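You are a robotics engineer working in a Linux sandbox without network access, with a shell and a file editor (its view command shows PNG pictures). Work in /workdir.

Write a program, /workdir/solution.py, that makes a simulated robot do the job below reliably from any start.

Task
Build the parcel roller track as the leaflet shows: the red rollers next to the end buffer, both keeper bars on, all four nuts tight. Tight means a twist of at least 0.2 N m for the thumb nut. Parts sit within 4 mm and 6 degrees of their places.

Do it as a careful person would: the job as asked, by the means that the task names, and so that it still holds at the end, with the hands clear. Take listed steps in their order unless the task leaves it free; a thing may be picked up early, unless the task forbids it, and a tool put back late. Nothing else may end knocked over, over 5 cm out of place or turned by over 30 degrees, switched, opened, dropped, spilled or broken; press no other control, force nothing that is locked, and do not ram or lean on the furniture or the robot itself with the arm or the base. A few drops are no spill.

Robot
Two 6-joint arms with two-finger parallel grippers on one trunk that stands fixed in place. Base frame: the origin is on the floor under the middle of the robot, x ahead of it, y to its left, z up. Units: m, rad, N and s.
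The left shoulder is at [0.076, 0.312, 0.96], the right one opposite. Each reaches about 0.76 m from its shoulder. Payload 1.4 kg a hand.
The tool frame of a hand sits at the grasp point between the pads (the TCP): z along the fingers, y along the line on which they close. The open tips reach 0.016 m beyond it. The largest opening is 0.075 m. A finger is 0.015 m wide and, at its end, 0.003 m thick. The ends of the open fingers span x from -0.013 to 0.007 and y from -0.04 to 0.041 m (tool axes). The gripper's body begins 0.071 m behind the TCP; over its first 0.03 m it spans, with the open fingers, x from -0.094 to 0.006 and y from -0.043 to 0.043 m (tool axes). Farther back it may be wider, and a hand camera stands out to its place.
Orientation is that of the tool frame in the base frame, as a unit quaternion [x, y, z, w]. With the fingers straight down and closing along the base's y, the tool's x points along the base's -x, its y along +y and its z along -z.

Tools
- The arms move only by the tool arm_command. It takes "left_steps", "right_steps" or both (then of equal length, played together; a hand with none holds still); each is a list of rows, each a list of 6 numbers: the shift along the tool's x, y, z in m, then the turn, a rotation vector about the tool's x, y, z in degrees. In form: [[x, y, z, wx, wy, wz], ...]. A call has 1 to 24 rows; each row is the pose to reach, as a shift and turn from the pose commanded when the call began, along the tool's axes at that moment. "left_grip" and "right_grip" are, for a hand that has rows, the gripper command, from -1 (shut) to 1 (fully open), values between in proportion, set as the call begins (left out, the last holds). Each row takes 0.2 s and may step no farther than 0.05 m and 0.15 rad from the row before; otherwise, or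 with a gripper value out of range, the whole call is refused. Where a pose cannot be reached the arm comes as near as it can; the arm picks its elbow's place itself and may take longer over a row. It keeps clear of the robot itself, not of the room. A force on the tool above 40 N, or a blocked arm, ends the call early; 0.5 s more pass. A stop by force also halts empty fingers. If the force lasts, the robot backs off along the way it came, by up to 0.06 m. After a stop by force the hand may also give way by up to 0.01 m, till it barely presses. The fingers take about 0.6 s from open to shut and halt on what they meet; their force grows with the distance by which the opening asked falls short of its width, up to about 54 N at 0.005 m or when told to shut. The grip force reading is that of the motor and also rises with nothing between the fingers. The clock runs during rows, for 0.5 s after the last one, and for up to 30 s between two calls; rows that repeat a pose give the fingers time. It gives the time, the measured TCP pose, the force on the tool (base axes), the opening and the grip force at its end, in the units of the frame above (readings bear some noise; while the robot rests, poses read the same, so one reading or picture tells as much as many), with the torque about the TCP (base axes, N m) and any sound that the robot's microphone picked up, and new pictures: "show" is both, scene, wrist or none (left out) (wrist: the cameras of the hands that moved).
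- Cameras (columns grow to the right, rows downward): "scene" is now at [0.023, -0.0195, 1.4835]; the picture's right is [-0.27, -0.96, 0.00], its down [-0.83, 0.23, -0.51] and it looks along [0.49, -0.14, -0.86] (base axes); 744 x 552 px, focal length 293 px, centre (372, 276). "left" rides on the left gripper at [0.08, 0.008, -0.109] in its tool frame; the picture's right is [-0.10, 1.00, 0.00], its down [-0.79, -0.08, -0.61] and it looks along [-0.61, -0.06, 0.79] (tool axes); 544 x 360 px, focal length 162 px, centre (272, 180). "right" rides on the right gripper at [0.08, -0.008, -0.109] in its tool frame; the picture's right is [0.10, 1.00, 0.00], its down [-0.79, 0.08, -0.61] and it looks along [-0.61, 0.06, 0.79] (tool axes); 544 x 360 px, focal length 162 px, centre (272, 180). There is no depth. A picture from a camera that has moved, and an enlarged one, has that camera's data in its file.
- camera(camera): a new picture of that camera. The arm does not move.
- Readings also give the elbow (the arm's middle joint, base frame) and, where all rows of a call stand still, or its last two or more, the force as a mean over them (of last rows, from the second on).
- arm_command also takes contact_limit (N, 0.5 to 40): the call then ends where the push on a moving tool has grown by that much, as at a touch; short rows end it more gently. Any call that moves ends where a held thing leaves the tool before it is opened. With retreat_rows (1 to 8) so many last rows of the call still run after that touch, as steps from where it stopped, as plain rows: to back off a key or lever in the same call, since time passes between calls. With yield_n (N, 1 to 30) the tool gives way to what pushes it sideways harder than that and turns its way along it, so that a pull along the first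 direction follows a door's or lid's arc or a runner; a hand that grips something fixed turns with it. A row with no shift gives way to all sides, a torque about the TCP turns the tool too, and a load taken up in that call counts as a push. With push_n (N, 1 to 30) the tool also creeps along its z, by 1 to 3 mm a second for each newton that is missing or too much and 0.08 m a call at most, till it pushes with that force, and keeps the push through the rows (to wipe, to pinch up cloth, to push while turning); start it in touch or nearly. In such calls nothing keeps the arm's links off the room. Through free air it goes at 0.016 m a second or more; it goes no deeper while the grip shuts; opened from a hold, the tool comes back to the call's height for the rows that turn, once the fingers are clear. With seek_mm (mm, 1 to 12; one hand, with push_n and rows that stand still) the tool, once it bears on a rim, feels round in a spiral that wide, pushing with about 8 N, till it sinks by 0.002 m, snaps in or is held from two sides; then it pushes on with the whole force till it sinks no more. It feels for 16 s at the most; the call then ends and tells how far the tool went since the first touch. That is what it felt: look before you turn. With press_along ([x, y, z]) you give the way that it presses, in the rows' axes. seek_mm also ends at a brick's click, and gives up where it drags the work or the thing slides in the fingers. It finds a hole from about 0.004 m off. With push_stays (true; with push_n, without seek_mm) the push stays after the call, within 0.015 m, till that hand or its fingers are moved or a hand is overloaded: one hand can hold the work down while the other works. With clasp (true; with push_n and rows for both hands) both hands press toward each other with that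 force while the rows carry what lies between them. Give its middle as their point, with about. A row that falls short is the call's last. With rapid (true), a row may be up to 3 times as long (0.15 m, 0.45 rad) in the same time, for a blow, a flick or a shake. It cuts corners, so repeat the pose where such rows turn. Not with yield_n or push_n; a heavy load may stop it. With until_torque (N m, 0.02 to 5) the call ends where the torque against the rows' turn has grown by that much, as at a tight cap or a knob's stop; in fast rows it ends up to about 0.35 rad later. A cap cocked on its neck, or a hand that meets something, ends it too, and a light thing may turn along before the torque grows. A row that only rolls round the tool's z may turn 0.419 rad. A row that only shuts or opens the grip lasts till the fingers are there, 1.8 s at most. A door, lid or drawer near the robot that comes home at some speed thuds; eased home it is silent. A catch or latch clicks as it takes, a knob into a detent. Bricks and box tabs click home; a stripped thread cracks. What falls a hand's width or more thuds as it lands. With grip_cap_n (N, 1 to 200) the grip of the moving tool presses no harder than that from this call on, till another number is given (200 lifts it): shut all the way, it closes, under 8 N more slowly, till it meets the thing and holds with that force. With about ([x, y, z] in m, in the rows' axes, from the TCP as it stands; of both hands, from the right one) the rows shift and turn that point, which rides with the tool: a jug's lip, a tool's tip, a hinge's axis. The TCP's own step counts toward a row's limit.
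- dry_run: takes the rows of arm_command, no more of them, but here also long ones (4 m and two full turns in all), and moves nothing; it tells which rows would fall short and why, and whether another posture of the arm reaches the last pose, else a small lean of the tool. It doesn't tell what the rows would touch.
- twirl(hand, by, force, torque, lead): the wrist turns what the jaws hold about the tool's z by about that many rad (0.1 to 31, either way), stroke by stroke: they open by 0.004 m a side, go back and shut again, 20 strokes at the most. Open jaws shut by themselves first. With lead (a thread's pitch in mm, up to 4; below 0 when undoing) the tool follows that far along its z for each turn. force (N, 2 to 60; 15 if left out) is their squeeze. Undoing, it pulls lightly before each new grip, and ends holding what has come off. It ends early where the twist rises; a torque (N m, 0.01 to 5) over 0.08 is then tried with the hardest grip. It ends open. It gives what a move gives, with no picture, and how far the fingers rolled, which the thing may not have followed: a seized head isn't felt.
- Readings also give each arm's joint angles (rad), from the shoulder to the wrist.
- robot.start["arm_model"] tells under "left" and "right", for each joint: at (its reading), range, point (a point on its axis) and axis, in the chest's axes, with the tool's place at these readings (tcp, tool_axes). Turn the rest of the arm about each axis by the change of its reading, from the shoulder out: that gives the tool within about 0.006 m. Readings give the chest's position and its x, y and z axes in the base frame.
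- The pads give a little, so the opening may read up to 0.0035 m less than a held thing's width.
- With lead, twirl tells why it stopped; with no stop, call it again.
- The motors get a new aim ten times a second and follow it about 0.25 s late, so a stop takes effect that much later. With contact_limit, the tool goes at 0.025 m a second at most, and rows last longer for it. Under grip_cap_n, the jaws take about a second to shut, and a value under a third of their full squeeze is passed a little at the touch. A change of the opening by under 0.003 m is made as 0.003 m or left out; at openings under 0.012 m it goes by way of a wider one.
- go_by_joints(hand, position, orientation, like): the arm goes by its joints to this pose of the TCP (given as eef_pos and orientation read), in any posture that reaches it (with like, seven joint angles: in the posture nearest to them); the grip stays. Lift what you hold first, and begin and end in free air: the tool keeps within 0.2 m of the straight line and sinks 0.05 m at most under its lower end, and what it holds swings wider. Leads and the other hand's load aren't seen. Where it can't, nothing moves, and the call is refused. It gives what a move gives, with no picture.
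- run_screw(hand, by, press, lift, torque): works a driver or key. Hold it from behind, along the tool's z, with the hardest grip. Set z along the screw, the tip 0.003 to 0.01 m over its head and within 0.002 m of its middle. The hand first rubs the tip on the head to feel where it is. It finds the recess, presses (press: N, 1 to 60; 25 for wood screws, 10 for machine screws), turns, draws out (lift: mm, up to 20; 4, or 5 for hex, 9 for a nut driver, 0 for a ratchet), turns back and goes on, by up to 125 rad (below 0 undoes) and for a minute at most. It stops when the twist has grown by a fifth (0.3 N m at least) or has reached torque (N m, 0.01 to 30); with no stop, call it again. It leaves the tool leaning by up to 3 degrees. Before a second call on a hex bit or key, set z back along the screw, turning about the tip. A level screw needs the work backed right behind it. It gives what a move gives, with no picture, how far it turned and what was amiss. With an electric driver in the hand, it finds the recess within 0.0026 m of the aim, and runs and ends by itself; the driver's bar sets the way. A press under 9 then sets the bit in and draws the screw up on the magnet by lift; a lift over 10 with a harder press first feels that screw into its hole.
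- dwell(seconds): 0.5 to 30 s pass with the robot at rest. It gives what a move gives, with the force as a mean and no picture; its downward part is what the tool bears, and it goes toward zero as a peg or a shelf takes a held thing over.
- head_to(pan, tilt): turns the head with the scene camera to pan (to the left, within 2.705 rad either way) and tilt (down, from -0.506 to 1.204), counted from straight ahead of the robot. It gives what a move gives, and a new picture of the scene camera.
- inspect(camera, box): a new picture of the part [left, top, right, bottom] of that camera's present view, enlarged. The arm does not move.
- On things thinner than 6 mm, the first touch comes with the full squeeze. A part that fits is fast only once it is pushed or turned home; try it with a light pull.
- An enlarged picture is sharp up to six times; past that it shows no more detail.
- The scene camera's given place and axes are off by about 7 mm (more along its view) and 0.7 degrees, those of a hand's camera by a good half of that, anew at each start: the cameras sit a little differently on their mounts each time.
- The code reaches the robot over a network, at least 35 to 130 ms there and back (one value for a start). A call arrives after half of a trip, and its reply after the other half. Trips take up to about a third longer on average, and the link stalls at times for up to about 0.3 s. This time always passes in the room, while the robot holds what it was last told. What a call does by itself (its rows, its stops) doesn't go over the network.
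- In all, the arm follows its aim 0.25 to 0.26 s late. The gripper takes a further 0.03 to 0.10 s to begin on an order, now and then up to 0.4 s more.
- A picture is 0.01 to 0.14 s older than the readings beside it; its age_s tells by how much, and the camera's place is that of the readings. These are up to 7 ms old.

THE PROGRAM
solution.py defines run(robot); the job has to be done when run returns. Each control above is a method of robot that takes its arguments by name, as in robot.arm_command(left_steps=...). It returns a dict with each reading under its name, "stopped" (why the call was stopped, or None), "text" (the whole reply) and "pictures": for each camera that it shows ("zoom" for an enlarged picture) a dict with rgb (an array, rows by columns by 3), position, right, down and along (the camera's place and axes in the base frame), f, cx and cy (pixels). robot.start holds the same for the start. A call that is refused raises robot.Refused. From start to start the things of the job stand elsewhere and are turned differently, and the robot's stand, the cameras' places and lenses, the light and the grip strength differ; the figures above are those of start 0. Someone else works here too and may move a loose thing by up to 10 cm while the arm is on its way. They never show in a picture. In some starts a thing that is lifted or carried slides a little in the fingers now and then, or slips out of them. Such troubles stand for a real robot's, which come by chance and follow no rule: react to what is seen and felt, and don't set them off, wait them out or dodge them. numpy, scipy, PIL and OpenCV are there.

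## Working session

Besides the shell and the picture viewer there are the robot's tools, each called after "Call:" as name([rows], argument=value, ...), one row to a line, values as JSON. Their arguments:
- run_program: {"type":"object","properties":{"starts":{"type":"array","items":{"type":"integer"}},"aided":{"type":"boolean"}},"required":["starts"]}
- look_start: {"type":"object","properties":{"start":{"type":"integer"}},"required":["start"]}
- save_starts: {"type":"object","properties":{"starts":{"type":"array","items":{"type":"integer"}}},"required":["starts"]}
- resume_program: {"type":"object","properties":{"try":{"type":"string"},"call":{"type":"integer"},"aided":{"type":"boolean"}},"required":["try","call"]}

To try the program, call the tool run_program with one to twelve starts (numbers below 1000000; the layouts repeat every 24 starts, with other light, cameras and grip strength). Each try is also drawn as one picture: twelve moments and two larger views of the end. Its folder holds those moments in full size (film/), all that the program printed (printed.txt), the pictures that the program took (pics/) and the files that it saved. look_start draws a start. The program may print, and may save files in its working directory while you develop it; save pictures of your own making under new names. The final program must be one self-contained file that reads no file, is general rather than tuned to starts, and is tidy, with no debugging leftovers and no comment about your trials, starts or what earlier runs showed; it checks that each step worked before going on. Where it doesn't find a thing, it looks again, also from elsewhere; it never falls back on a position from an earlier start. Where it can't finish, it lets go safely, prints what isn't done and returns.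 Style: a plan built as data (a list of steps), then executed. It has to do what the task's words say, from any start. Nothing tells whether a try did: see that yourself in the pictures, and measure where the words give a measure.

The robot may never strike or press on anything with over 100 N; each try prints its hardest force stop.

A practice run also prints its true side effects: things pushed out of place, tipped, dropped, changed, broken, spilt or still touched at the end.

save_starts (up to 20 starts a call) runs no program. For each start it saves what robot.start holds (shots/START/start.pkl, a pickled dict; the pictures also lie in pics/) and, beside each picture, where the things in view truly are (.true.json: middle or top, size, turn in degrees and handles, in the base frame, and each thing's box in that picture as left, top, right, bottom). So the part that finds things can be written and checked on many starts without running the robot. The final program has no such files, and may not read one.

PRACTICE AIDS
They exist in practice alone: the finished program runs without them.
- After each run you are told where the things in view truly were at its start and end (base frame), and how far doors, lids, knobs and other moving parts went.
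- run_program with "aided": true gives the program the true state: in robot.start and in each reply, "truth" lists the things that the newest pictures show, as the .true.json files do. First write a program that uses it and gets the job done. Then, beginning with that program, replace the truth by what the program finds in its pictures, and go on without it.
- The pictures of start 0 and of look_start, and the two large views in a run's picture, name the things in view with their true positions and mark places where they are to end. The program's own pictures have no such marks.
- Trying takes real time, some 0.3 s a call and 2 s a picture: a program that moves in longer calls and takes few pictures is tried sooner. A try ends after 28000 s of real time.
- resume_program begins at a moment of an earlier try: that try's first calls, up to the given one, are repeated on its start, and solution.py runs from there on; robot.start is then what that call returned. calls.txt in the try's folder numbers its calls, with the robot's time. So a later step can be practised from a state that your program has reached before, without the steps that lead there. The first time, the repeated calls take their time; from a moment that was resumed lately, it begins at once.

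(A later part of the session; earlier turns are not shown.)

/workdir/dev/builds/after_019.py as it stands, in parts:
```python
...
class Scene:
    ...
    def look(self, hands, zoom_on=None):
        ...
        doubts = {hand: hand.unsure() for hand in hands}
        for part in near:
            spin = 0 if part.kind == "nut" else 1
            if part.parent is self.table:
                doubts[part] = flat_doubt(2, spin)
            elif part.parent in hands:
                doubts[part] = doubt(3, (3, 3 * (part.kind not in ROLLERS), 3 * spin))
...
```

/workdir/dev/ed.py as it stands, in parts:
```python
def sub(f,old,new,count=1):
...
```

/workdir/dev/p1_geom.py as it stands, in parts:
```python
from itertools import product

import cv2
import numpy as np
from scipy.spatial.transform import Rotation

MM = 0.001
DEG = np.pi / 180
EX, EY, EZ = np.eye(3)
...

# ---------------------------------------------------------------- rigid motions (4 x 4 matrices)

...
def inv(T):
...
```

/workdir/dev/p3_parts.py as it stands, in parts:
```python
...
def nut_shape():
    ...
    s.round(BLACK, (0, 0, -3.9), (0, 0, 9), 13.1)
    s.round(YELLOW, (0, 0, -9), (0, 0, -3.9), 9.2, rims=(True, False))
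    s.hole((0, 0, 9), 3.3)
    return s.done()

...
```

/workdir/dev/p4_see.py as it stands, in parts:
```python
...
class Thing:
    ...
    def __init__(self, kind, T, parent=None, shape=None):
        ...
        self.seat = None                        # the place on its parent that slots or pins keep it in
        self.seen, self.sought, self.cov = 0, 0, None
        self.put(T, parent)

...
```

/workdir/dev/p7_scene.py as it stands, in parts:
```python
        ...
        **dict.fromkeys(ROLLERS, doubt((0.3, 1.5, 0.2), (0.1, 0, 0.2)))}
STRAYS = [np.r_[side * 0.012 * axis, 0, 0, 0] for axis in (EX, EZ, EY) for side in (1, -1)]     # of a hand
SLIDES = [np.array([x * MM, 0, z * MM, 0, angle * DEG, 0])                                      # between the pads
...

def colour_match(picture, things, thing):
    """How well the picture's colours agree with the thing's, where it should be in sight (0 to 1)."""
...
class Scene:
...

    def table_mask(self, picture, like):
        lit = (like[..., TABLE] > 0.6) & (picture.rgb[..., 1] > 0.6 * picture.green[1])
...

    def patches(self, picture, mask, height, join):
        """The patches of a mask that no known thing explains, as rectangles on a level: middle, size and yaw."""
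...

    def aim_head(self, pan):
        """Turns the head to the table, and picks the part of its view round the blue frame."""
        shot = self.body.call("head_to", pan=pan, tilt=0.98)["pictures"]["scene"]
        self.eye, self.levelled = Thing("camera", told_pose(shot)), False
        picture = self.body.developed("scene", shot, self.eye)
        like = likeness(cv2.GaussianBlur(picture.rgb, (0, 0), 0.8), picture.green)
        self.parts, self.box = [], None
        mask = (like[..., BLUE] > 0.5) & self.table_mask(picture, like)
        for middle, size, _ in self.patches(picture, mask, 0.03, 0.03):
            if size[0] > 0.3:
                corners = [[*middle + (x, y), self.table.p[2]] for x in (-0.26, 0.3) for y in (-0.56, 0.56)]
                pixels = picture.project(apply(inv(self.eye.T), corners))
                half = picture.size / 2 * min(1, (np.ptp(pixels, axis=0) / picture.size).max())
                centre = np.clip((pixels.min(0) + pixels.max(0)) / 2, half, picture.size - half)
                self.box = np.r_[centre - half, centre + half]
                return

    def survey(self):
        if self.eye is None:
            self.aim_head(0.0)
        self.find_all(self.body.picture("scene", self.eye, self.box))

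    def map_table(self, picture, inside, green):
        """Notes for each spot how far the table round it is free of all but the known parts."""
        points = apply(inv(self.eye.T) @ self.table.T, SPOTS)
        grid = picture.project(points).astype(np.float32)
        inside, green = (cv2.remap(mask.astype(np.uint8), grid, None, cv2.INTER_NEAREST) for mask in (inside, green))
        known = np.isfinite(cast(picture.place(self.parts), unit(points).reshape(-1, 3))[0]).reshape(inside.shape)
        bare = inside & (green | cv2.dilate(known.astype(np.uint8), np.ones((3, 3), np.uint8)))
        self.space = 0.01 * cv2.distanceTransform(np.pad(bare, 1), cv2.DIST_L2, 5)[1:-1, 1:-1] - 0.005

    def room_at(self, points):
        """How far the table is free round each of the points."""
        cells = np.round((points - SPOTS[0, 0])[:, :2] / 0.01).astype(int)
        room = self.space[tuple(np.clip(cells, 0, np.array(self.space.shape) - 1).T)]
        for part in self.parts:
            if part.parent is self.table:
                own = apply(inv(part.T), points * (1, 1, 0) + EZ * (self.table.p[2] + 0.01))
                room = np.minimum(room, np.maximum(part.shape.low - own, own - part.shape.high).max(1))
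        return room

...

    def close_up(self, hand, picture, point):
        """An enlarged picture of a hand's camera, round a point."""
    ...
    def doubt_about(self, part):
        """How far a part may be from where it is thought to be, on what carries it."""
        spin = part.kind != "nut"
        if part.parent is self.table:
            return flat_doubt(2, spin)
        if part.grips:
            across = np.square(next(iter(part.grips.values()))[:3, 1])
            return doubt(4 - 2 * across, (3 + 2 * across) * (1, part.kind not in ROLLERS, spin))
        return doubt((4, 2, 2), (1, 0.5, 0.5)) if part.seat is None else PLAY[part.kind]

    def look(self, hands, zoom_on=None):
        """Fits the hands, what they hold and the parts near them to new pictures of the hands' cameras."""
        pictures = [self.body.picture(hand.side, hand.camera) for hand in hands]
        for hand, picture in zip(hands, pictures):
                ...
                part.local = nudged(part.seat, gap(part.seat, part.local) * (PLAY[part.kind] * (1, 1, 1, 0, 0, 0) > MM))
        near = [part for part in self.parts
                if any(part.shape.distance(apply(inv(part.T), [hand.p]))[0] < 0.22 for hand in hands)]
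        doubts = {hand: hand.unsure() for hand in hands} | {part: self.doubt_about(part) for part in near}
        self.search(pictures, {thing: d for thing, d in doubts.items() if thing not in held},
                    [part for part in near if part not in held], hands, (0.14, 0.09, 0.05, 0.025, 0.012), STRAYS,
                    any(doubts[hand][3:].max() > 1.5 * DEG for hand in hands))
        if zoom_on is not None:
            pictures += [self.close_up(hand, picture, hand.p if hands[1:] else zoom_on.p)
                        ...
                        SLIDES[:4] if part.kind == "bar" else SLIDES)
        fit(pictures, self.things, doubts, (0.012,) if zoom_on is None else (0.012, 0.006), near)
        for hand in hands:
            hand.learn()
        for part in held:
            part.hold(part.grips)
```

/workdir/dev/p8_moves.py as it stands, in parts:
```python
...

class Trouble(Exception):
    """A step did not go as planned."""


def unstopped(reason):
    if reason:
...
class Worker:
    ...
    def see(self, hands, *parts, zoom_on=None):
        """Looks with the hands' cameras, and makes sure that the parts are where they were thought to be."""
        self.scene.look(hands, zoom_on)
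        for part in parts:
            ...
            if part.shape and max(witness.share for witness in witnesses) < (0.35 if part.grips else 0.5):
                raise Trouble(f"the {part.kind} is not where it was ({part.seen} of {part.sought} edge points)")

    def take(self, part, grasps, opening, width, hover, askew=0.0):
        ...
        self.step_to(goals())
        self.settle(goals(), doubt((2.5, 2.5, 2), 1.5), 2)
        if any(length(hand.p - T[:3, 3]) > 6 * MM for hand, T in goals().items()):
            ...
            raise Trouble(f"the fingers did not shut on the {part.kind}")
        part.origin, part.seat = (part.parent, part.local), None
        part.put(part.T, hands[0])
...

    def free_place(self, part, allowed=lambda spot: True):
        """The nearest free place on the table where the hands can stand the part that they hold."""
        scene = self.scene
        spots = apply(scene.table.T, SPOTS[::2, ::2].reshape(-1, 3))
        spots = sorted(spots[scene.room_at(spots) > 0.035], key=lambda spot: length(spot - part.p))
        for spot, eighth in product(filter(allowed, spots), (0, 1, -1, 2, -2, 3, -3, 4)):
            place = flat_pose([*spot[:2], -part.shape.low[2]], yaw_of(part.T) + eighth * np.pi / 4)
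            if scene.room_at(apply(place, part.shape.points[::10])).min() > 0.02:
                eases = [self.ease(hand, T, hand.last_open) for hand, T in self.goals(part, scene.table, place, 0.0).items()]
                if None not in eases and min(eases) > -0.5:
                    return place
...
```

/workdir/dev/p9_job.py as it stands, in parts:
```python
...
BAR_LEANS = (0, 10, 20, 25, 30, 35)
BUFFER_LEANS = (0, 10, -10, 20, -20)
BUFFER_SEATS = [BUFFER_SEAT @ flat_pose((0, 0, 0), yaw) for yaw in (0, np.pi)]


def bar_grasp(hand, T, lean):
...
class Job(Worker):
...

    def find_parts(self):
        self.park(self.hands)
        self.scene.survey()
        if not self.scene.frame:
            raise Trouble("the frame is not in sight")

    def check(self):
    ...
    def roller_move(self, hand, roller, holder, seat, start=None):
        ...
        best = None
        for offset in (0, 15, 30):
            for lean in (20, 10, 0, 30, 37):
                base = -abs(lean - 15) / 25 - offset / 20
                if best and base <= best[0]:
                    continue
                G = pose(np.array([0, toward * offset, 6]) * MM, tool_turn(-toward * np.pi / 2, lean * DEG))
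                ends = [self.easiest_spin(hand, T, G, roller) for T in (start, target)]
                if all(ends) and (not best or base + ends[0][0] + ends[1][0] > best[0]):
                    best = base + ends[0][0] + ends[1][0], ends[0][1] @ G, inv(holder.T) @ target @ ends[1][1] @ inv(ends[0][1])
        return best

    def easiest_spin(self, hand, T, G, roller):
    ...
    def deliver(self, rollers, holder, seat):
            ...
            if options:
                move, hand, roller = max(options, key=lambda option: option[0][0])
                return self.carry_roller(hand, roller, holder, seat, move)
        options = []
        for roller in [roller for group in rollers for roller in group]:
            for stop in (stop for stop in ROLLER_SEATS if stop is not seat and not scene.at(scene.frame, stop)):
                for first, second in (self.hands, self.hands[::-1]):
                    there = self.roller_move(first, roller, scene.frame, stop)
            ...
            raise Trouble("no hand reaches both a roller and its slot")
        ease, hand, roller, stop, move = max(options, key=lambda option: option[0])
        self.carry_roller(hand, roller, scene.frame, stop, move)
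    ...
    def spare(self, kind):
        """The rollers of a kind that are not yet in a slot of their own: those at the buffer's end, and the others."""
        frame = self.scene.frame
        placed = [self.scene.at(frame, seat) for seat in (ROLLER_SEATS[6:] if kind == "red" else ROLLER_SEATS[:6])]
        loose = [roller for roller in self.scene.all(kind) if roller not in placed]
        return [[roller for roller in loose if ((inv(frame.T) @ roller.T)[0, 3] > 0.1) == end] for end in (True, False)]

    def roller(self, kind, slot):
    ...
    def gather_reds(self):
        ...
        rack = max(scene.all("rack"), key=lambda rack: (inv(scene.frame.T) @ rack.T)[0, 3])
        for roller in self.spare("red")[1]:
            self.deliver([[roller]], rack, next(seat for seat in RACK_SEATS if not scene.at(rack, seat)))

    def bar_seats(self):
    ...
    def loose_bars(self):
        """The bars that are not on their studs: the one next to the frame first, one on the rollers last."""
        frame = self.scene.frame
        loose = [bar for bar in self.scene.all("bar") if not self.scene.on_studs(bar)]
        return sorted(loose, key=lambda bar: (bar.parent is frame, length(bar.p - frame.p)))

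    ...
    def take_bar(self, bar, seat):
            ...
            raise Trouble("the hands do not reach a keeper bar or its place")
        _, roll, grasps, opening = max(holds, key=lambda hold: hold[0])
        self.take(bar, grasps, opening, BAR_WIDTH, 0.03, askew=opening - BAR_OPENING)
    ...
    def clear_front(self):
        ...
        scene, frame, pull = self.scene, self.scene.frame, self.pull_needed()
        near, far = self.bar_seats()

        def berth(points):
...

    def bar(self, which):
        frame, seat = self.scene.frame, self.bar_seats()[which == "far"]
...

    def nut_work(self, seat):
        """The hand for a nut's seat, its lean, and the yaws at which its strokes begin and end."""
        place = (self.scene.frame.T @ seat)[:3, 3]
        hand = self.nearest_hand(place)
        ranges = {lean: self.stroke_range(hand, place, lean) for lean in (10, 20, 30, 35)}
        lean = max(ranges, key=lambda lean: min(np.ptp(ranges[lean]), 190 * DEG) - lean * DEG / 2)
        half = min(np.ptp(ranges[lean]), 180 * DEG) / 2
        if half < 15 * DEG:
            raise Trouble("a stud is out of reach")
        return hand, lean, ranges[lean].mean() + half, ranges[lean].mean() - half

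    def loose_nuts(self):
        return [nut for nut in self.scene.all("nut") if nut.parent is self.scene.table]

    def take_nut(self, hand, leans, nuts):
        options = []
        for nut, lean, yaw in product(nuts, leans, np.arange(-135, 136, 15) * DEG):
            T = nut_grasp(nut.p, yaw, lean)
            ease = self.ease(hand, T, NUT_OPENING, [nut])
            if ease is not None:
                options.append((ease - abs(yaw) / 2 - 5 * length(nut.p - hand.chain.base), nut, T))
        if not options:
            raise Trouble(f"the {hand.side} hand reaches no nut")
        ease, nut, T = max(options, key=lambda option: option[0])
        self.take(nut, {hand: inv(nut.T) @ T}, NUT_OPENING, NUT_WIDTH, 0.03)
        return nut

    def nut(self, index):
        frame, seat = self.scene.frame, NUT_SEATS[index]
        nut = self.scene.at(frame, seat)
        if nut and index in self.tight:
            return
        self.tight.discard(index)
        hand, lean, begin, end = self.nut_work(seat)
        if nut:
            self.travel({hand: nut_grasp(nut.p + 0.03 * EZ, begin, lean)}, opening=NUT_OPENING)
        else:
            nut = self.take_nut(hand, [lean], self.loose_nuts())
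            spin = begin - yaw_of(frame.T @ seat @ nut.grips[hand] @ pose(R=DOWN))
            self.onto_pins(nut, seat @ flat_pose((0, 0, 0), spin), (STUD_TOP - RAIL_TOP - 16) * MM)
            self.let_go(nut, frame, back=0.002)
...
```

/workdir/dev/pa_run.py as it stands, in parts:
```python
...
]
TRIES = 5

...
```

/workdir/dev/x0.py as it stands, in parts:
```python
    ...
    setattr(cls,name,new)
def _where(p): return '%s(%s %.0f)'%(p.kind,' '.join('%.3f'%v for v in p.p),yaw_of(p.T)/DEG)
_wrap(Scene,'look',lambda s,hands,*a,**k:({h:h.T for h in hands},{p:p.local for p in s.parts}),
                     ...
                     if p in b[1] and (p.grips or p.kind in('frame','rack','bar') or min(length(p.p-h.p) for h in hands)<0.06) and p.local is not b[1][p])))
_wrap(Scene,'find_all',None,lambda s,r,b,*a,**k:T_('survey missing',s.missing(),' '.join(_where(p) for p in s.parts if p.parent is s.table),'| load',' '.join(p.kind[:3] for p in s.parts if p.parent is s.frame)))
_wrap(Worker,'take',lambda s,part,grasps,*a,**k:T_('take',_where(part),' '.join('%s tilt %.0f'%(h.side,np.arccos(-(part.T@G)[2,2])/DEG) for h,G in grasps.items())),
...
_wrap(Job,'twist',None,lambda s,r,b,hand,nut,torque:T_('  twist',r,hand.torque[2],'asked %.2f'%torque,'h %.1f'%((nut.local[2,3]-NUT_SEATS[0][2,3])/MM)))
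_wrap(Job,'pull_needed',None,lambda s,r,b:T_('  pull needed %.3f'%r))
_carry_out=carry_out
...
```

```bash
cd /workdir/dev && export OMP_NUM_THREADS=1 OPENBLAS_NUM_THREADS=1; cat > e_tmp.py <<'E'
from ed import sub
import re
sub('p1_geom.py','import numpy as np\nfrom scipy.spatial','import numpy as np\nfrom scipy.ndimage import grey_dilation\nfrom scipy.spatial')
sub('p3_parts.py','''    s.round(YELLOW, (0, 0, -9), (0, 0, -3.9), 9.2, rims=(True, False))
    s.hole((0, 0, 9), 3.3)
''','''    s.round(YELLOW, (0, 0, -9), (0, 0, -3.9), 9.2)
    for z in (-9, 9):
        s.hole((0, 0, z), 3.3)
''')
sub('p4_see.py','''        self.seen, self.sought, self.cov = 0, 0, None
''','''        self.fallen = False                     # it may lie any way up, and on other parts
        self.seen, self.sought, self.cov = 0, 0, None
''')
s=open('p7_scene.py').read()
a=s.index('STRAYS = ['); b=s.index('def colour_match')
s=s[:a]+'''ASIDE = [np.r_[side * 0.012 * axis, 0, 0, 0] for axis in (EX, EZ, EY) for side in (1, -1)]      # further guesses
SLIDES = [np.array([x * MM, 0, z * MM, 0, angle * DEG, 0])                                      # between the pads
          for angle in (0, 8, -8) for x, z in ((0, 0), (0, -5), (0, 5), (5, 0), (-5, 0))][1:]
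SIDES = [turn(EZ * yaw * DEG) @ turn(EY * tilt * DEG)                                           # of a fallen nut
         for tilt, step in ((0, 360), (180, 360), (90, 45), (45, 90), (135, 90)) for yaw in range(0, 360, step)]
CELL = 0.0025
CELLS = CELL * np.mgrid[80:320, -280:280, :1].transpose(1, 2, 3, 0)[:, :, 0]                    # on the table
SPOTS = CELLS[::4, ::4]
COLOURS = {"frame": BLUE, "rack": WOOD, "bar": YELLOW, "buffer": BLACK, "nut": BLACK, "red": RED, "steel": STEEL}
# The parts that may fall, as rows of balls: the place along the part and the radius of each, in mm.
BALLS = {"bar": [(x, 8) for x in range(-190, 191, 5)], "nut": [(0, 9)],
         **dict.fromkeys(ROLLERS, [(x, 14.1) for x in range(-52, 53, 13)] + [(x, 3.8) for x in (-78, -71, 71, 78)])}


def first_of(option):
    return option[0]


def cells_of(points, step=CELL):
    """The indices of the points in the table's grid of that step."""
    cells = np.round((np.clip(points, CELLS[0, 0], SPOTS[-1, -1]) - CELLS[0, 0]) / step).astype(int)
    return cells[..., 0], cells[..., 1]


def ball_floor(relief, radius):
    """How high the middle of a ball rests over each cell of a relief."""
    n = int(radius / CELL)
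    rise = radius ** 2 - np.square(CELL * np.mgrid[-n:n + 1, -n:n + 1]).sum(0)
    return grey_dilation(relief, footprint=rise > 0, structure=np.sqrt(np.abs(rise)))


def lies_flat(part, shift=MM, tilt=DEG):
    return abs(part.local[2, 3] + part.shape.low[2]) < shift and part.local[2, 2] > np.cos(tilt)


'''+s[b:]
a=s.index('    def patches('); b=s.index('    def aim_head(')
s=s[:a]+'''    def within_reach(self, points):
        return np.min([np.linalg.norm(points[..., :2] - hand.chain.base[:2], axis=-1) for hand in self.body.hands], 0) < 0.73

    def unexplained(self, picture, mask, colours):
        """The mask without the pixels that should show a known thing in one of the colours."""
        rows, columns = np.nonzero(mask)
        known = np.isin(cast(picture.place(self.things), picture.rays(np.c_[columns, rows] + 0.5))[1], colours)
        mask = mask.astype(np.uint8)
        mask[rows[known], columns[known]] = 0
        return cv2.morphologyEx(mask, cv2.MORPH_OPEN, np.ones((3, 3), np.uint8))

    def patches(self, picture, mask, height, join):
        """The patches of a mask that no known thing covers, as rectangles on a level: middle, size and yaw."""
        mask = self.unexplained(picture, mask, range(BLUE, NOT_HAND))
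        width = 2 * int(join * picture.f / 2) + 1
        count, labels = cv2.connectedComponents(cv2.dilate(mask, np.ones((width, width), np.uint8)))
        rows, columns = np.nonzero(mask)
        points, labels = self.on_level(picture, np.c_[columns, rows] + 0.5, height), labels[rows, columns]
        for label in np.argsort(-np.bincount(labels, minlength=count)):
            if (labels == label).sum() > (0.012 * picture.f) ** 2:
                middle, (a, b), angle = cv2.minAreaRect(points[labels == label].astype(np.float32))
                yield np.array(middle), np.array([max(a, b), min(a, b)]), (angle + 90 * (a < b)) * DEG

    def flat_guesses(self, picture, kind, mask):
        """Groups of poses flat on the table that the unexplained patches of the kind's colour suggest."""
        shape = SHAPES[kind]
        size = shape.high - shape.low
        rest = 0 if kind == "frame" else -shape.low[2]
        own, join = np.sort(size[:2])[::-1], {"frame": 0.03, "rack": 0.035}.get(kind, 0.002)
        turns = {"frame": (0, np.pi), "rack": (0, np.pi / 2)}.get(kind, (np.pi / 2 * (size[1] > size[0]),))
        for middle, seen, yaw in self.patches(picture, mask, rest + (shape.high + shape.low)[2] / 2, join):
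            if self.within_reach(middle) and 0.55 * own[0] < seen[0] < 1.3 * own[0] + size[2]:
                spare = seen - own - np.clip(seen - own, 0, size[2])
                options = [(0, -s / 2, s / 2) if abs(s) > 0.015 else (0,) for s in spare]
                yield [flat_pose([*middle, rest], yaw) @ flat_pose([x, y, 0], extra)
                       for x in options[0] for y in options[1] for extra in turns]

    def relief(self):
        """How high the known parts stand over each cell of the table."""
        eye = CELLS.mean((0, 1)) + 50 * EZ
        rays = unit(CELLS - eye).reshape(-1, 3)
        depth = cast([(part.shape, inv(self.table.T @ pose(eye)) @ part.T) for part in self.parts], rays)[0]
        return np.maximum(eye[2] + depth * rays[:, 2], 0).reshape(CELLS.shape[:2])

    def fallen_guesses(self, picture, kind, mask):
        """Groups of poses in which a part would rest on the table or on others, and cover unexplained pixels of the mask."""
        along, radii = np.array(BALLS[kind]).T * MM
        girth, half, relief = radii.max(), along.max() + radii.max(), self.relief()
        floors = {radius: ball_floor(relief, radius) for radius in set(radii)}
        signs = self.unexplained(picture, mask, (COLOURS[kind], HOLE, HAND)) - 1.0 * ~mask
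        signs, view = cv2.GaussianBlur(signs, (0, 0), 0.004 * picture.f), inv(picture.camera.T) @ self.table.T

        def sign_at(points):
            pixels = np.clip(picture.project(apply(view, points)), 0, picture.size - 1).astype(int)
            return signs[pixels[..., 1], pixels[..., 0]]

        rests = (CELLS + floors[girth][..., None] * EZ)[::2, ::2]
        likely = np.max([sign_at(rests + rise * EZ) for rise in (0, 0.015, 0.03)], 0) > 0.2
        spots, found = CELLS[::2, ::2][likely & self.within_reach(rests)], []
        slopes = np.array(sorted(range(-20, 21), key=abs)) * 0.0025 / half
        for yaw in np.arange(0, np.pi, 0.008 / half):
            way, side, _ = turn(EZ * yaw).T
            heights = np.array([floors[radius][cells_of(spots + x * way)] for x, radius in zip(along, radii)])
            levels = np.array([(heights - slope * along[:, None]).max(0) for slope in slopes])
            middles, axes = spots + levels.min(0)[:, None] * EZ, way + slopes[levels.argmin(0), None] * EZ
            spine = middles + along[radii == girth, None, None] * axes
            around = np.concatenate([[*spine + end * (girth + 0.009) * side, middles + end * (half + 0.009) * axes]
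                                     for end in (-1, 1)])
            scores = sign_at(spine).mean(0) - np.maximum(sign_at(around), 0).mean(0)
            found += [(scores[i], pose(middles[i], turn(EZ * yaw) @ turn(-EY * np.arctan(axes[i, 2]))))
                      for i in np.argsort(-scores)[:60] if scores[i] > 0.15]
        while found:
            T = max(found, key=first_of)[1]
            found = [other for other in found if length((other[1] - T)[:3, 3]) > 0.012]
            if kind == "nut":
                yield [pose(T[:3, 3] + 0.004 * EZ * (1 - abs(R[2, 2])), R) for R in SIDES[:10]]
            else:
                yield [T @ flat_pose((0, 0, 0), np.pi / 2 * (kind in ROLLERS))]

    def fill(self, picture, holder, seats, kinds, rises=(0,)):
        """Adds the missing parts that the picture shows in a holder's empty seats, or that much above them."""
        for seat in seats:
            options = [Thing(kind, holder.T @ shifted(seat, EZ * rise), holder)
                       for kind, rise in product(kinds, rises) if kind in self.missing() and not self.at(holder, seat)]
            matches = [colour_match(picture, self.things, option) for option in options]
            if max(matches, default=0) > 0.55:
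                best = options[np.argmax(matches)]
                self.add(holder, best.kind, best.local, None if best.kind == "bar" else seat)

    def fill_seats(self, picture, holder):
        if holder.kind == "rack":
            self.fill(picture, holder, RACK_SEATS, ROLLERS)
        elif holder.kind == "frame":
            self.fill(picture, holder, BAR_SEATS, ("bar",))
            self.fill(picture, holder, ROLLER_SEATS, ROLLERS)
            if all(self.at(holder, seat) for seat in BAR_SEATS):
                self.fill(picture, holder, NUT_SEATS, ("nut",), (0, 0.006))
                self.fill(picture, holder, [BUFFER_SEAT], ("buffer",))

    def tried(self, picture, kind, local, load):
        """Fits a part from a guess of its pose and its load. Gives its score, and the part with what it truly holds."""
        part = self.add(self.table, kind, local)
        part.fallen = kind in BALLS and not lies_flat(part)
        load = [self.add(part, *item) for item in load]
        doubts = {part: self.doubt_about(part) if part.fallen else flat_doubt(10, 0 if kind == "nut" else 8)}
        if kind == "frame" and not self.levelled:
            doubts[picture.camera] = doubt((0, 0, 15), 0)
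        level = picture.camera.local
        fit([picture], self.things, doubts, (0.025, 0.014, 0.008), [part] + load)
        self.parts = [other for other in self.parts if other not in load or colour_match(picture, self.things, other) > 0.5]
        self.fill_seats(picture, part)
        group = [other for other in self.parts if part in other.line]
        score = fit([picture], self.things, doubts, (0.006, 0.004), group) * colour_match(picture, self.things, part)
        self.remove(part)
        level, picture.camera.local = picture.camera.local, level
        return score, [other for other in group if other in [part] + load or other.share > 0.45], level

    def find(self, picture, kind, guesses, load, least):
        """Adds the parts whose best guesses score at least that much. Tells whether there were any."""
        found = [max((self.tried(picture, kind, T, load) for T in options), key=first_of) for options in guesses]
        count = len(self.parts)
        for score, group, level in sorted(found, key=first_of, reverse=True):
            if score > least and kind in self.missing() and not any(overlap(group[0], other) for other in self.all(kind)):
                self.parts += group
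                picture.camera.local = level
        return len(self.parts) > count

    def find_missing(self, picture, earlier=()):
        """Adds the missing parts that the picture shows: first those that plainly lie flat, then any that have fallen.

        Where the earlier parts lay is tried too, and what the frame held among them is checked and kept.
        """
        like, inside = self.colours_of(picture)
        for fallen, kind in [(False, kind) for kind in COLOURS] + [(True, kind) for kind in BALLS]:
            mask = (like[..., COLOURS[kind]] > 0.5) & inside
            load = [(part.kind, part.local, part.seat) for part in earlier if part.parent.kind == kind == "frame"]
            while kind in self.missing():
                guesses = [[part.local] for part in earlier if part.kind == kind and part.parent is self.table]
                guesses += islice(self.flat_guesses(picture, kind, mask), 8)
                guesses += islice(self.fallen_guesses(picture, kind, mask), 6 * fallen)
                if not self.find(picture, kind, guesses, load, 0.7 if kind in BALLS and not fallen else 0.4):
                    break
        for holder in self.all("frame", "rack"):
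            self.fill_seats(picture, holder)

'''+s[b:]
a=s.index('    def table_mask('); b=s.index('    def within_reach(')
s=s[:a]+'''    @staticmethod
    def colours_of(picture):
        """Each pixel's likeness to the colours, and whether it lies within the table's outline."""
        like = likeness(cv2.GaussianBlur(picture.rgb, (0, 0), 0.8), picture.green)
        lit = (like[..., TABLE] > 0.6) & (picture.rgb[..., 1] > 0.6 * picture.green[1])
        lit = cv2.morphologyEx(lit.astype(np.uint8), cv2.MORPH_OPEN, np.ones((5, 5), np.uint8))
        outlines = cv2.findContours(lit, cv2.RETR_EXTERNAL, cv2.CHAIN_APPROX_SIMPLE)[0]
        inside = np.zeros(lit.shape, np.uint8)
        if outlines:
            largest = max(map(cv2.contourArea, outlines))
            hull = cv2.convexHull(np.vstack([o for o in outlines if cv2.contourArea(o) > 0.05 * largest]))
            cv2.fillConvexPoly(inside, hull, 1)
        return like, inside > 0

'''+s[b:]
a=s.index('    def aim_head('); b=s.index('    def close_up(')
s=s[:a]+'''    def aim_head(self, pan):
        """Turns the head to the table, and picks the part of its view round the blue frame."""
        shot = self.body.call("head_to", pan=pan, tilt=0.98)["pictures"]["scene"]
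        self.eye, self.levelled = Thing("camera", told_pose(shot)), False
        picture = self.body.developed("scene", shot, self.eye)
        like, inside = self.colours_of(picture)
        self.parts, self.box = [], None
        for middle, size, _ in self.patches(picture, (like[..., BLUE] > 0.5) & inside, 0.03, 0.03):
            if size[0] > 0.3:
                corners = [[*middle + (x, y), self.table.p[2]] for x in (-0.26, 0.3) for y in (-0.56, 0.56)]
                pixels = picture.project(apply(inv(self.eye.T), corners))
                half = picture.size / 2 * min(1, (np.ptp(pixels, axis=0) / picture.size).max())
                centre = np.clip((pixels.min(0) + pixels.max(0)) / 2, half, picture.size - half)
                self.box = np.r_[centre - half, centre + half]
                return

    def survey(self):
        """Finds all parts anew with the scene camera, whose head turns this way and that until it has the frame."""
        earlier = self.parts
        for pan in (None, 0.0, 0.35, -0.35)[self.eye is None:]:
            if pan is not None:
                self.aim_head(pan)
            picture, self.parts = self.body.picture("scene", self.eye, self.box), []
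            self.find_missing(picture, earlier)
            if self.frame:
                break
        else:
            self.parts = earlier
            raise Trouble("the frame is not in sight")
        doubts = {part: flat_doubt(3, 0 if part.kind == "nut" else 2) for part in self.parts if part.parent is self.table}
        if not self.levelled:
            doubts.update({self.table: doubt((0, 0, 3), 0), picture.camera: doubt(7, 0.5)})
            self.levelled = True
        fit([picture], self.things, doubts, (0.008, 0.005, 0.004))
        self.map_table(picture)

    def map_table(self, picture):
        """Notes for each spot how far the table round it is free of all but the known parts."""
        like, inside = self.colours_of(picture)
        points = apply(inv(self.eye.T) @ self.table.T, SPOTS)
        grid = picture.project(points).astype(np.float32)
        inside, green = (cv2.remap(mask.astype(np.uint8), grid, None, cv2.INTER_NEAREST)
                         for mask in (inside, like[..., TABLE] > 0.4))
        known = np.isfinite(cast(picture.place(self.parts), unit(points).reshape(-1, 3))[0]).reshape(inside.shape)
        bare = inside & (green | cv2.dilate(known.astype(np.uint8), np.ones((3, 3), np.uint8)))
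        self.space = 0.01 * cv2.distanceTransform(np.pad(bare, 1), cv2.DIST_L2, 5)[1:-1, 1:-1] - 0.005

    def room_at(self, points):
        """How far the table is free round each of the points."""
        room = self.space[cells_of(points, 0.01)]
        for part in self.parts:
            if part.parent is self.table:
                own = apply(inv(part.T), points * (1, 1, 0) + EZ * (self.table.p[2] + 0.01))
                room = np.minimum(room, np.maximum(part.shape.low - own, own - part.shape.high).max(1))
        return room

    def missing(self):
        return [kind for kind in KIT if len(self.all(kind)) < KIT[kind]]

'''+s[b:]
open('p7_scene.py','w').write(s)
sub('p1_geom.py','import product','import islice, product')
sub('p7_scene.py','''        spin = part.kind != "nut"
        if part.parent is self.table:
''','''        spin = part.kind != "nut"
        turns = np.array([1, part.kind not in ROLLERS, spin])
        if part.fallen:
            return doubt(6, (5 if spin else 15) * turns)
        if part.parent is self.table:
''')
sub('p7_scene.py','(3 + 2 * across) * (1, part.kind not in ROLLERS, spin))','(3 + 2 * across) * turns)')
sub('p7_scene.py','''    def look(self, hands, zoom_on=None):
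        """Fits the hands, what they hold and the parts near them to new pictures of the hands' cameras."""
''','''    def locate(self, pictures, part):
        """Fits a fallen part from several guesses: a nut from all sides, a long part from poses nearby."""
        middle, trials = part.local[:3, 3], []
        nearby = [part.local] + [nudged(part.local, step) for step in ASIDE]
        for part.local in [pose(middle, R) for R in SIDES] if part.kind == "nut" else nearby:
            share = fit(pictures, self.things, {part: self.doubt_about(part)}, (0.09, 0.05, 0.025, 0.012, 0.006), [part])
            trials.append((share * colour_match(pictures[-1], self.things, part), part.local))
        part.local = max(trials, key=first_of)[1]

    def look(self, hands, zoom_on=None, sought=()):
        """Fits the hands, what they hold and the parts near them to new pictures of the hands' cameras.

        Of the fallen parts, only the sought ones are fitted. Gives the pictures.
        """
''')
sub('p7_scene.py','''        near = [part for part in self.parts
                if any(part.shape.distance(apply(inv(part.T), [hand.p]))[0] < 0.22 for hand in hands)]
        doubts = {hand: hand.unsure() for hand in hands} | {part: self.doubt_about(part) for part in near}
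        self.search(pictures, {thing: d for thing, d in doubts.items() if thing not in held},
                    [part for part in near if part not in held], hands, (0.14, 0.09, 0.05, 0.025, 0.012), STRAYS,
                    any(doubts[hand][3:].max() > 1.5 * DEG for hand in hands))
''','''        near = [part for part in self.parts if (part in sought or not part.fallen)
                and any(part.shape.distance(apply(inv(part.T), [hand.p]))[0] < 0.22 for hand in hands)]
        firm = [part for part in near if not part.grips and not part.fallen]
        doubts = {hand: hand.unsure() for hand in hands} | {part: self.doubt_about(part) for part in near}
        self.search(pictures, {thing: doubts[thing] for thing in hands + firm}, firm, hands,
                    (0.14, 0.09, 0.05, 0.025, 0.012), ASIDE, any(doubts[hand][3:].max() > 1.5 * DEG for hand in hands))
''')
sub('p7_scene.py','''        fit(pictures, self.things, doubts, (0.012,) if zoom_on is None else (0.012, 0.006), near)
''','''        for part in near:
            if part.fallen:
                self.locate(pictures, part)
        fit(pictures, self.things, doubts, (0.012,) if zoom_on is None else (0.02, 0.012, 0.006), near)
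''')
sub('p7_scene.py','''            part.hold(part.grips)
''','''            part.hold(part.grips)
        return pictures
''')
t='''class Trouble(Exception):
    """A step did not go as planned."""


'''
sub('p8_moves.py',t,'')
sub('p1_geom.py','# ---------------------------------------------------------------- rigid',t+'# ---------------------------------------------------------------- rigid')
sub('p8_moves.py','self.scene.look(hands, zoom_on)','self.scene.look(hands, zoom_on, parts)')
sub('p8_moves.py','''                raise Trouble(f"the {part.kind} is not where''','''                if part.kind in ROLLERS and not part.grips:
                    self.scene.remove(part)
                raise Trouble(f"the {part.kind} is not where''')
sub('p8_moves.py','self.settle(goals(), doubt((2.5, 2.5, 2), 1.5), 2)','self.settle(goals(), doubt((2.5, 2.5, 2), 1.5), 3)')
sub('p8_moves.py','part.origin, part.seat = (part.parent, part.local), None','part.origin, part.seat, part.fallen = (part.parent, part.local), None, False')
sub('p8_moves.py','''    def free_place(self, part, allowed=lambda spot: True):
        """The nearest free place on the table where the hands can stand the part that they hold."""
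        scene = self.scene
''','''    def free_place(self, part, allowed=lambda spot: True, R=None):
        """The nearest free place on the table where the hands can stand the part that they hold: flat, or tilted as R."""
        scene, R = self.scene, turn(EZ * yaw_of(part.T)) if R is None else R
        height = -(part.shape.points @ R[2]).min()
''')
sub('p8_moves.py','''            place = flat_pose([*spot[:2], -part.shape.low[2]], yaw_of(part.T) + eighth * np.pi / 4)
''','''            place = flat_pose([*spot[:2], height], eighth * np.pi / 4) @ pose(R=R)
''')
sub('p8_moves.py','min(eases) > -0.5:','min(eases) > -1.5:')
E
python3 e_tmp.py; grep -n "spots = " p8_moves.py
```

```text
227:        spots = apply(scene.table.T, SPOTS[::2, ::2].reshape(-1, 3))
228:        spots = sorted(spots[scene.room_at(spots) > 0.035], key=lambda spot: length(spot - part.p))
```

```bash
cd /workdir/dev && export OMP_NUM_THREADS=1 OPENBLAS_NUM_THREADS=1; cat > e_tmp.py <<'E'
from ed import sub
sub('p9_job.py','''BUFFER_LEANS = ''','''NUT_LEANS, NUT_YAWS = (10, 20, 30, 35), np.arange(-135, 136, 15) * DEG
TURNING_LEANS = np.arange(-45, 40, 7) * DEG
BUFFER_LEANS = ''')
sub('p9_job.py','''    def find_parts(self):
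        self.park(self.hands)
        self.scene.survey()
        if not self.scene.frame:
            raise Trouble("the frame is not in sight")
''','''    def survey(self):
        """Surveys the table, and seeks what is missing with the hands' cameras. A nut at a new place may have fallen."""
        scene, first = self.scene, not self.scene.frame
        standing = [nut.p for nut in self.loose_nuts() if not nut.fallen]
        self.park(self.hands)
        scene.survey()
        for (x, y, yaw), hand in product(LOOKOUTS, self.hands):
            T = pose((x, y * hand.outward, scene.table.p[2] + 0.14), tool_turn(yaw * hand.outward * DEG))
            if scene.missing() and hand.room(T) > 0.01:
                self.travel({hand: T})
                scene.find_missing(scene.look([hand])[0])
        for nut in self.loose_nuts():
            nut.fallen |= not first and all(length(nut.p - p) > 0.008 for p in standing)

    def find_parts(self):
        """Finds all parts, and stands fallen nuts upright again."""
        for _ in range(8):
            self.survey()
            nut = next((nut for nut in self.loose_nuts() if not self.stands(nut)), None)
            if not nut:
                return
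            self.turn_over(nut)
        raise Trouble("a fallen nut cannot be stood upright")
''')
sub('p9_job.py','BUFFER_SEATS = [BUFFER_SEAT @ flat_pose((0, 0, 0), yaw) for yaw in (0, np.pi)]\n','''BUFFER_SEATS = [BUFFER_SEAT @ flat_pose((0, 0, 0), yaw) for yaw in (0, np.pi)]
LOOKOUTS = ((0.4, 0.48, 0), (0.54, 0.25, -90), (0.48, 0.3, 90))     # x, y and yaw of the left hand; the right one mirrors
''')
sub('p9_job.py','''        for offset in (0, 15, 30):
            for lean in (20, 10, 0, 30, 37):
                base = -abs(lean - 15) / 25 - offset / 20
                if best and base <= best[0]:
                    continue
                G = pose(np.array([0, toward * offset, 6]) * MM, tool_turn(-toward * np.pi / 2, lean * DEG))
                ends = [self.easiest_spin(hand, T, G, roller) for T in (start, target)]
                if all(ends) and (not best or base + ends[0][0] + ends[1][0] > best[0]):
                    best = base + ends[0][0] + ends[1][0], ends[0][1] @ G, inv(holder.T) @ target @ ends[1][1] @ inv(ends[0][1])
        return best
''','''        for height, offset, lean in product((6, 11, 15) if roller.seat is None else (6,), (0, 15, 30), (20, 10, 0, 30, 37)):
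            ease = -abs(lean - 15) / 25 - offset / 20 - (height - 6) / 4
            if best and ease <= best[0]:
                continue
            G = pose(np.array([0, toward * offset, height]) * MM, tool_turn(-toward * np.pi / 2, lean * DEG))
            pick = self.easiest_spin(hand, start, G, roller)
            place = pick and self.easiest_spin(hand, target, G, roller)
            if place and (not best or ease + pick[0] + place[0] > best[0]):
                best = ease + pick[0] + place[0], pick[1] @ G, inv(holder.T) @ target @ place[1] @ inv(pick[1])
        return best
''')
sub('p9_job.py','''        options = []
        for roller in [roller for group in rollers for roller in group]:
            for stop in (stop for stop in ROLLER_SEATS if stop is not seat and not scene.at(scene.frame, stop)):
''','''        options, stops = [], ROLLER_SEATS if holder is scene.frame else ROLLER_SEATS[:6]
        for roller in [roller for group in rollers for roller in group]:
            for stop in (stop for stop in stops if stop is not seat and not scene.at(scene.frame, stop)):
''')
sub('p9_job.py','''        """The rollers of a kind that are not yet in a slot of their own: those at the buffer's end, and the others."""
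        frame = self.scene.frame
        placed = [self.scene.at(frame, seat) for seat in (ROLLER_SEATS[6:] if kind == "red" else ROLLER_SEATS[:6])]
        loose = [roller for roller in self.scene.all(kind) if roller not in placed]
        return [[roller for roller in loose if ((inv(frame.T) @ roller.T)[0, 3] > 0.1) == end] for end in (True, False)]
''','''        """The rollers of a kind to choose from: any that lie astray, or those at the buffer's end and the others."""
        frame = self.scene.frame
        placed = [self.scene.at(frame, seat) for seat in (ROLLER_SEATS[6:] if kind == "red" else ROLLER_SEATS[:6])]
        loose = [roller for roller in self.scene.all(kind) if roller not in placed]
        astray = [roller for roller in loose if roller.parent.kind != "rack"]
        if astray or not loose:
            return [[one_of(astray, kind + " roller")]]
        return [[roller for roller in loose if ((inv(frame.T) @ roller.T)[0, 3] > 0) == end] for end in (True, False)]
''')
sub('p9_job.py','''        for roller in self.spare("red")[1]:
            self.deliver([[roller]], rack, next(seat for seat in RACK_SEATS if not scene.at(rack, seat)))
''','''        reds = [roller for roller in scene.all("red") if roller.parent is not rack]
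        for roller, seat in zip(reds, [seat for seat in RACK_SEATS if not scene.at(rack, seat)]):
            self.deliver([[roller]], rack, seat)
''')
sub('p9_job.py','''        """The bars that are not on their studs: the one next to the frame first, one on the rollers last."""''',
'''        """The bars that are not on their studs: a fallen one first, then by their nearness, one on the rollers last."""''')
sub('p9_job.py','key=lambda bar: (bar.parent is frame, length','key=lambda bar: (not bar.fallen, bar.parent is frame, length')
s=open('p9_job.py').read()
a=s.index('        near, far = self.bar_seats()\n'); b=s.index('    def bar(self, which)')
s=s[:a]+'''        bars, near = self.loose_bars(), self.bar_seats()[0]

        def berth(points):
            points = np.concatenate([points + (step, 0, 0.01) for step in np.linspace(0, pull, 12)])
            return frame.shape.distance(apply(inv(frame.T), points)).min() if pull else np.inf

        for bar in [bar for bar in bars if bar.fallen][:1] or bars[1:]:
            if bar.fallen or bar.parent is scene.table and berth(apply(bar.T, bar.shape.points)) < 0.036:
                seat = self.take_bar(bar, on_frame(np.mean(STUDS), 25 * np.sign(near[1, 3]), AXLE_Z + 14.1 + 8))
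                self.set_down(bar, frame, seat)
                self.see(self.hands, bar)
        for nut in self.loose_nuts():
            if berth(nut.p[None]) < 0.032:
                self.move_nut([nut], lambda spot: berth(spot[None]) > 0.045)

'''+s[b:]
a=s.index('    def nut_work('); b=s.index('    def nut(self, index)')
s=s[:a]+'''    def nut_work(self, seat):
        """The hand for a nut's seat, its lean, and the yaws at which its strokes begin and end."""
        place, options = (self.scene.frame.T @ seat)[:3, 3], []
        for hand, lean in product(self.hands, NUT_LEANS):
            yaws, own_end = self.stroke_range(hand, place, lean), hand.outward * (place - self.scene.frame.p)[1] > 0
            options.append((min(np.ptp(yaws) / DEG, 190) - lean / 2 + 30 * own_end, hand, lean, yaws))
        _, hand, lean, yaws = max(options, key=first_of)
        half = min(np.ptp(yaws), np.pi) / 2
        if half < 15 * DEG:
            raise Trouble("a stud is out of reach")
        return hand, lean, yaws.mean() + half, yaws.mean() - half

    def loose_nuts(self):
        return [nut for nut in self.scene.all("nut") if nut.parent is self.scene.table]

    def nut_hold(self, hands, leans, nuts):
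        """The easiest way to take one of the upright nuts: (ease, hand, nut, the hand's pose), or None."""
        options = []
        for hand, nut, lean, yaw in product(hands, nuts, leans, NUT_YAWS):
            T = nut_grasp(nut.p, yaw, lean)
            ease = self.ease(hand, T, NUT_OPENING, [nut])
            if ease is not None:
                options.append((ease - abs(yaw) / 2 - 5 * length(nut.p - hand.chain.base), hand, nut, T))
        return max(options, key=first_of, default=None)

    def take_nut(self, hold):
        if not hold:
            raise Trouble("no hand reaches a nut")
        _, hand, nut, T = hold
        self.take(nut, {hand: inv(nut.T) @ T}, NUT_OPENING, NUT_WIDTH, 0.03)
        return nut

    def move_nut(self, nuts, allowed):
        """Stands one of the nuts on the nearest free spot that is allowed."""
        nut = self.take_nut(self.nut_hold(self.hands, (0, *NUT_LEANS), nuts))
        hands = list(nut.grips)
        self.set_down(nut, self.scene.table, self.free_place(nut, allowed))
        self.see(hands, nut)

    def fetch_nut(self, hand, lean):
        """Takes a nut with that lean of the hand. If none stands where it can, one is moved there first."""
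        def handy(spot):
            eases = (self.ease(hand, nut_grasp(spot + 0.009 * EZ, yaw, lean), NUT_OPENING) for yaw in NUT_YAWS)
            return any(ease is not None and ease > -1.5 for ease in eases)

        nuts = self.loose_nuts()
        if one_of(nuts, "thumb nut") and not self.nut_hold([hand], [lean], nuts):
            self.move_nut(nuts, handy)
        return self.take_nut(self.nut_hold([hand], [lean], nuts))

    def stands(self, nut):
        """Tells whether a nut stands upright on the table, after a close look if it may have fallen."""
        view = nut.fallen and self.nut_hold(self.hands, NUT_LEANS, [Thing("nut", self.lifted(nut.T))])
        if view:
            self.travel({view[1]: view[3]}, opening=NUT_OPENING)
            self.see([view[1]], nut, zoom_on=nut)
            if lies_flat(nut, 7 * MM, 20 * DEG):
                nut.local, nut.fallen = pose([*nut.local[:2, 3], -nut.shape.low[2]]), False
        return not nut.fallen

    def turn_over(self, nut):
        """Takes a fallen nut across its axis and sets it down on the table, as nearly upright as the hand can lean."""
        heading = np.arctan2(nut.T[1, 2], nut.T[0, 2])
        yaws = NUT_YAWS if abs(nut.T[2, 2]) > 0.97 else (wrap(heading), wrap(heading + np.pi))
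        options = []
        for hand, yaw, lean in product(self.hands, yaws, TURNING_LEANS):
            T = pose(nut.p, tool_turn(yaw, lean)) @ pose(-0.013 * EZ)
            ease = self.ease(hand, T, NUT_OPENING, [nut])
            if ease is not None:
                ends = [tool_turn(np.copysign(np.pi / 2, yaw), end) @ (inv(T) @ nut.T)[:3, :3] for end in TURNING_LEANS]
                R = max(ends, key=lambda end: end[2, 2])
                options.append((ease - np.arccos(min(R[2, 2], 1)) / (8 * DEG) - abs(lean), hand, nut, T, R))
        *hold, R = max(options, key=first_of, default=[None])
        self.take_nut(hold)
        place = self.free_place(nut, lambda spot: self.scene.room_at(spot[None])[0] > 0.05, R)
        self.set_down(nut, self.scene.table, place)
        nut.fallen = True

'''+s[b:]
s=s.replace('nut = self.take_nut(hand, [lean], self.loose_nuts())','nut = self.fetch_nut(hand, lean)')
s=s.replace('key=lambda option: option[0][0]','key=lambda option: option[0][0]').replace('key=lambda option: option[0])','key=first_of)').replace('key=lambda hold: hold[0]','key=first_of')
open('p9_job.py','w').write(s)
sub('pa_run.py','TRIES = 5','TRIES = 6')
sub('x0.py',"_wrap(Scene,'find_all',None,","_wrap(Scene,'survey',None,")
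sub('x0.py',"def _where(p): return '%s(%s %.0f)'%(p.kind,' '.join('%.3f'%v for v in p.p),yaw_of(p.T)/DEG)","def _where(p): return '%s(%s %.0f%s)'%(p.kind,' '.join('%.3f'%v for v in p.p),yaw_of(p.T)/DEG,' FALLEN %.0f'%(np.arccos(np.clip(p.T[2,2],-1,1))/DEG) if p.fallen else '')")
sub('x0.py',"_wrap(Job,'pull_needed'","_wrap(Job,'stands',lambda s,nut:nut.fallen,lambda s,r,b,nut:b and T_('  stands',r,_where(nut)))\n_wrap(Job,'pull_needed'")
E
python3 e_tmp.py; cat > t_x.py <<'E'
from rp import *
from rp import _time
for run,s,c in ((27,51,231),(27,54,2),(27,58,83),(24,33,0),(24,27,0)):
    if c==0:
        L=log_of(run,s); print([(i+1) for i,x in enumerate(L['log']) if x['args'].get('camera')=='scene']); continue
    j=at(run,s,c); t=_time.time()
    try: j.scene.survey()
    except End as e: print(e)
    print('%.1f s'%(_time.time()-t))
E
python3 t_x.py
```

```text
 232    0.0 survey missing [] frame(0.476 -0.114 0.740 -90) rack(0.551 0.213 0.740 94) rack(0.539 -0.484 0.740 97) bar(0.611 -0.127 0.748 91) buffer(0.678 -0.267 0.765 138) nut(0.377 -0.360 0.749 166) nut(0.332 -0.455 0.749 122) nut(0.406 0.239 0.749 31) nut(0.348 0.148 0.749 29) | load ste red ste ste ste ste red ste bar
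3.1 s
   3    0.0 survey missing [] frame(0.549 -0.068 0.740 -90) rack(0.589 -0.418 0.740 92) rack(0.592 0.303 0.740 71) bar(0.427 -0.064 0.748 92) bar(0.370 -0.068 0.748 85) buffer(0.718 -0.152 0.765 174) nut(0.353 -0.305 0.749 134) nut(0.438 -0.321 0.749 141) nut(0.384 0.271 0.749 0) nut(0.456 0.203 0.749 7) | load 
4.4 s
  84    0.0 survey missing [] frame(0.542 -0.019 0.739 -91) rack(0.546 0.312 0.739 -95) rack(0.611 -0.396 0.739 -105) bar(0.423 -0.019 0.747 91) bar(0.365 0.024 0.747 89) buffer(0.699 -0.187 0.764 -146) nut(0.426 0.300 0.748 12) nut(0.438 -0.265 0.748 148) nut(0.374 -0.271 0.748 147) nut(0.353 0.263 0.748 21) | load ste ste
2.9 s
[3, 194, 214, 530, 649, 650, 651, 652]
[3, 178, 235, 236, 237, 238]
```

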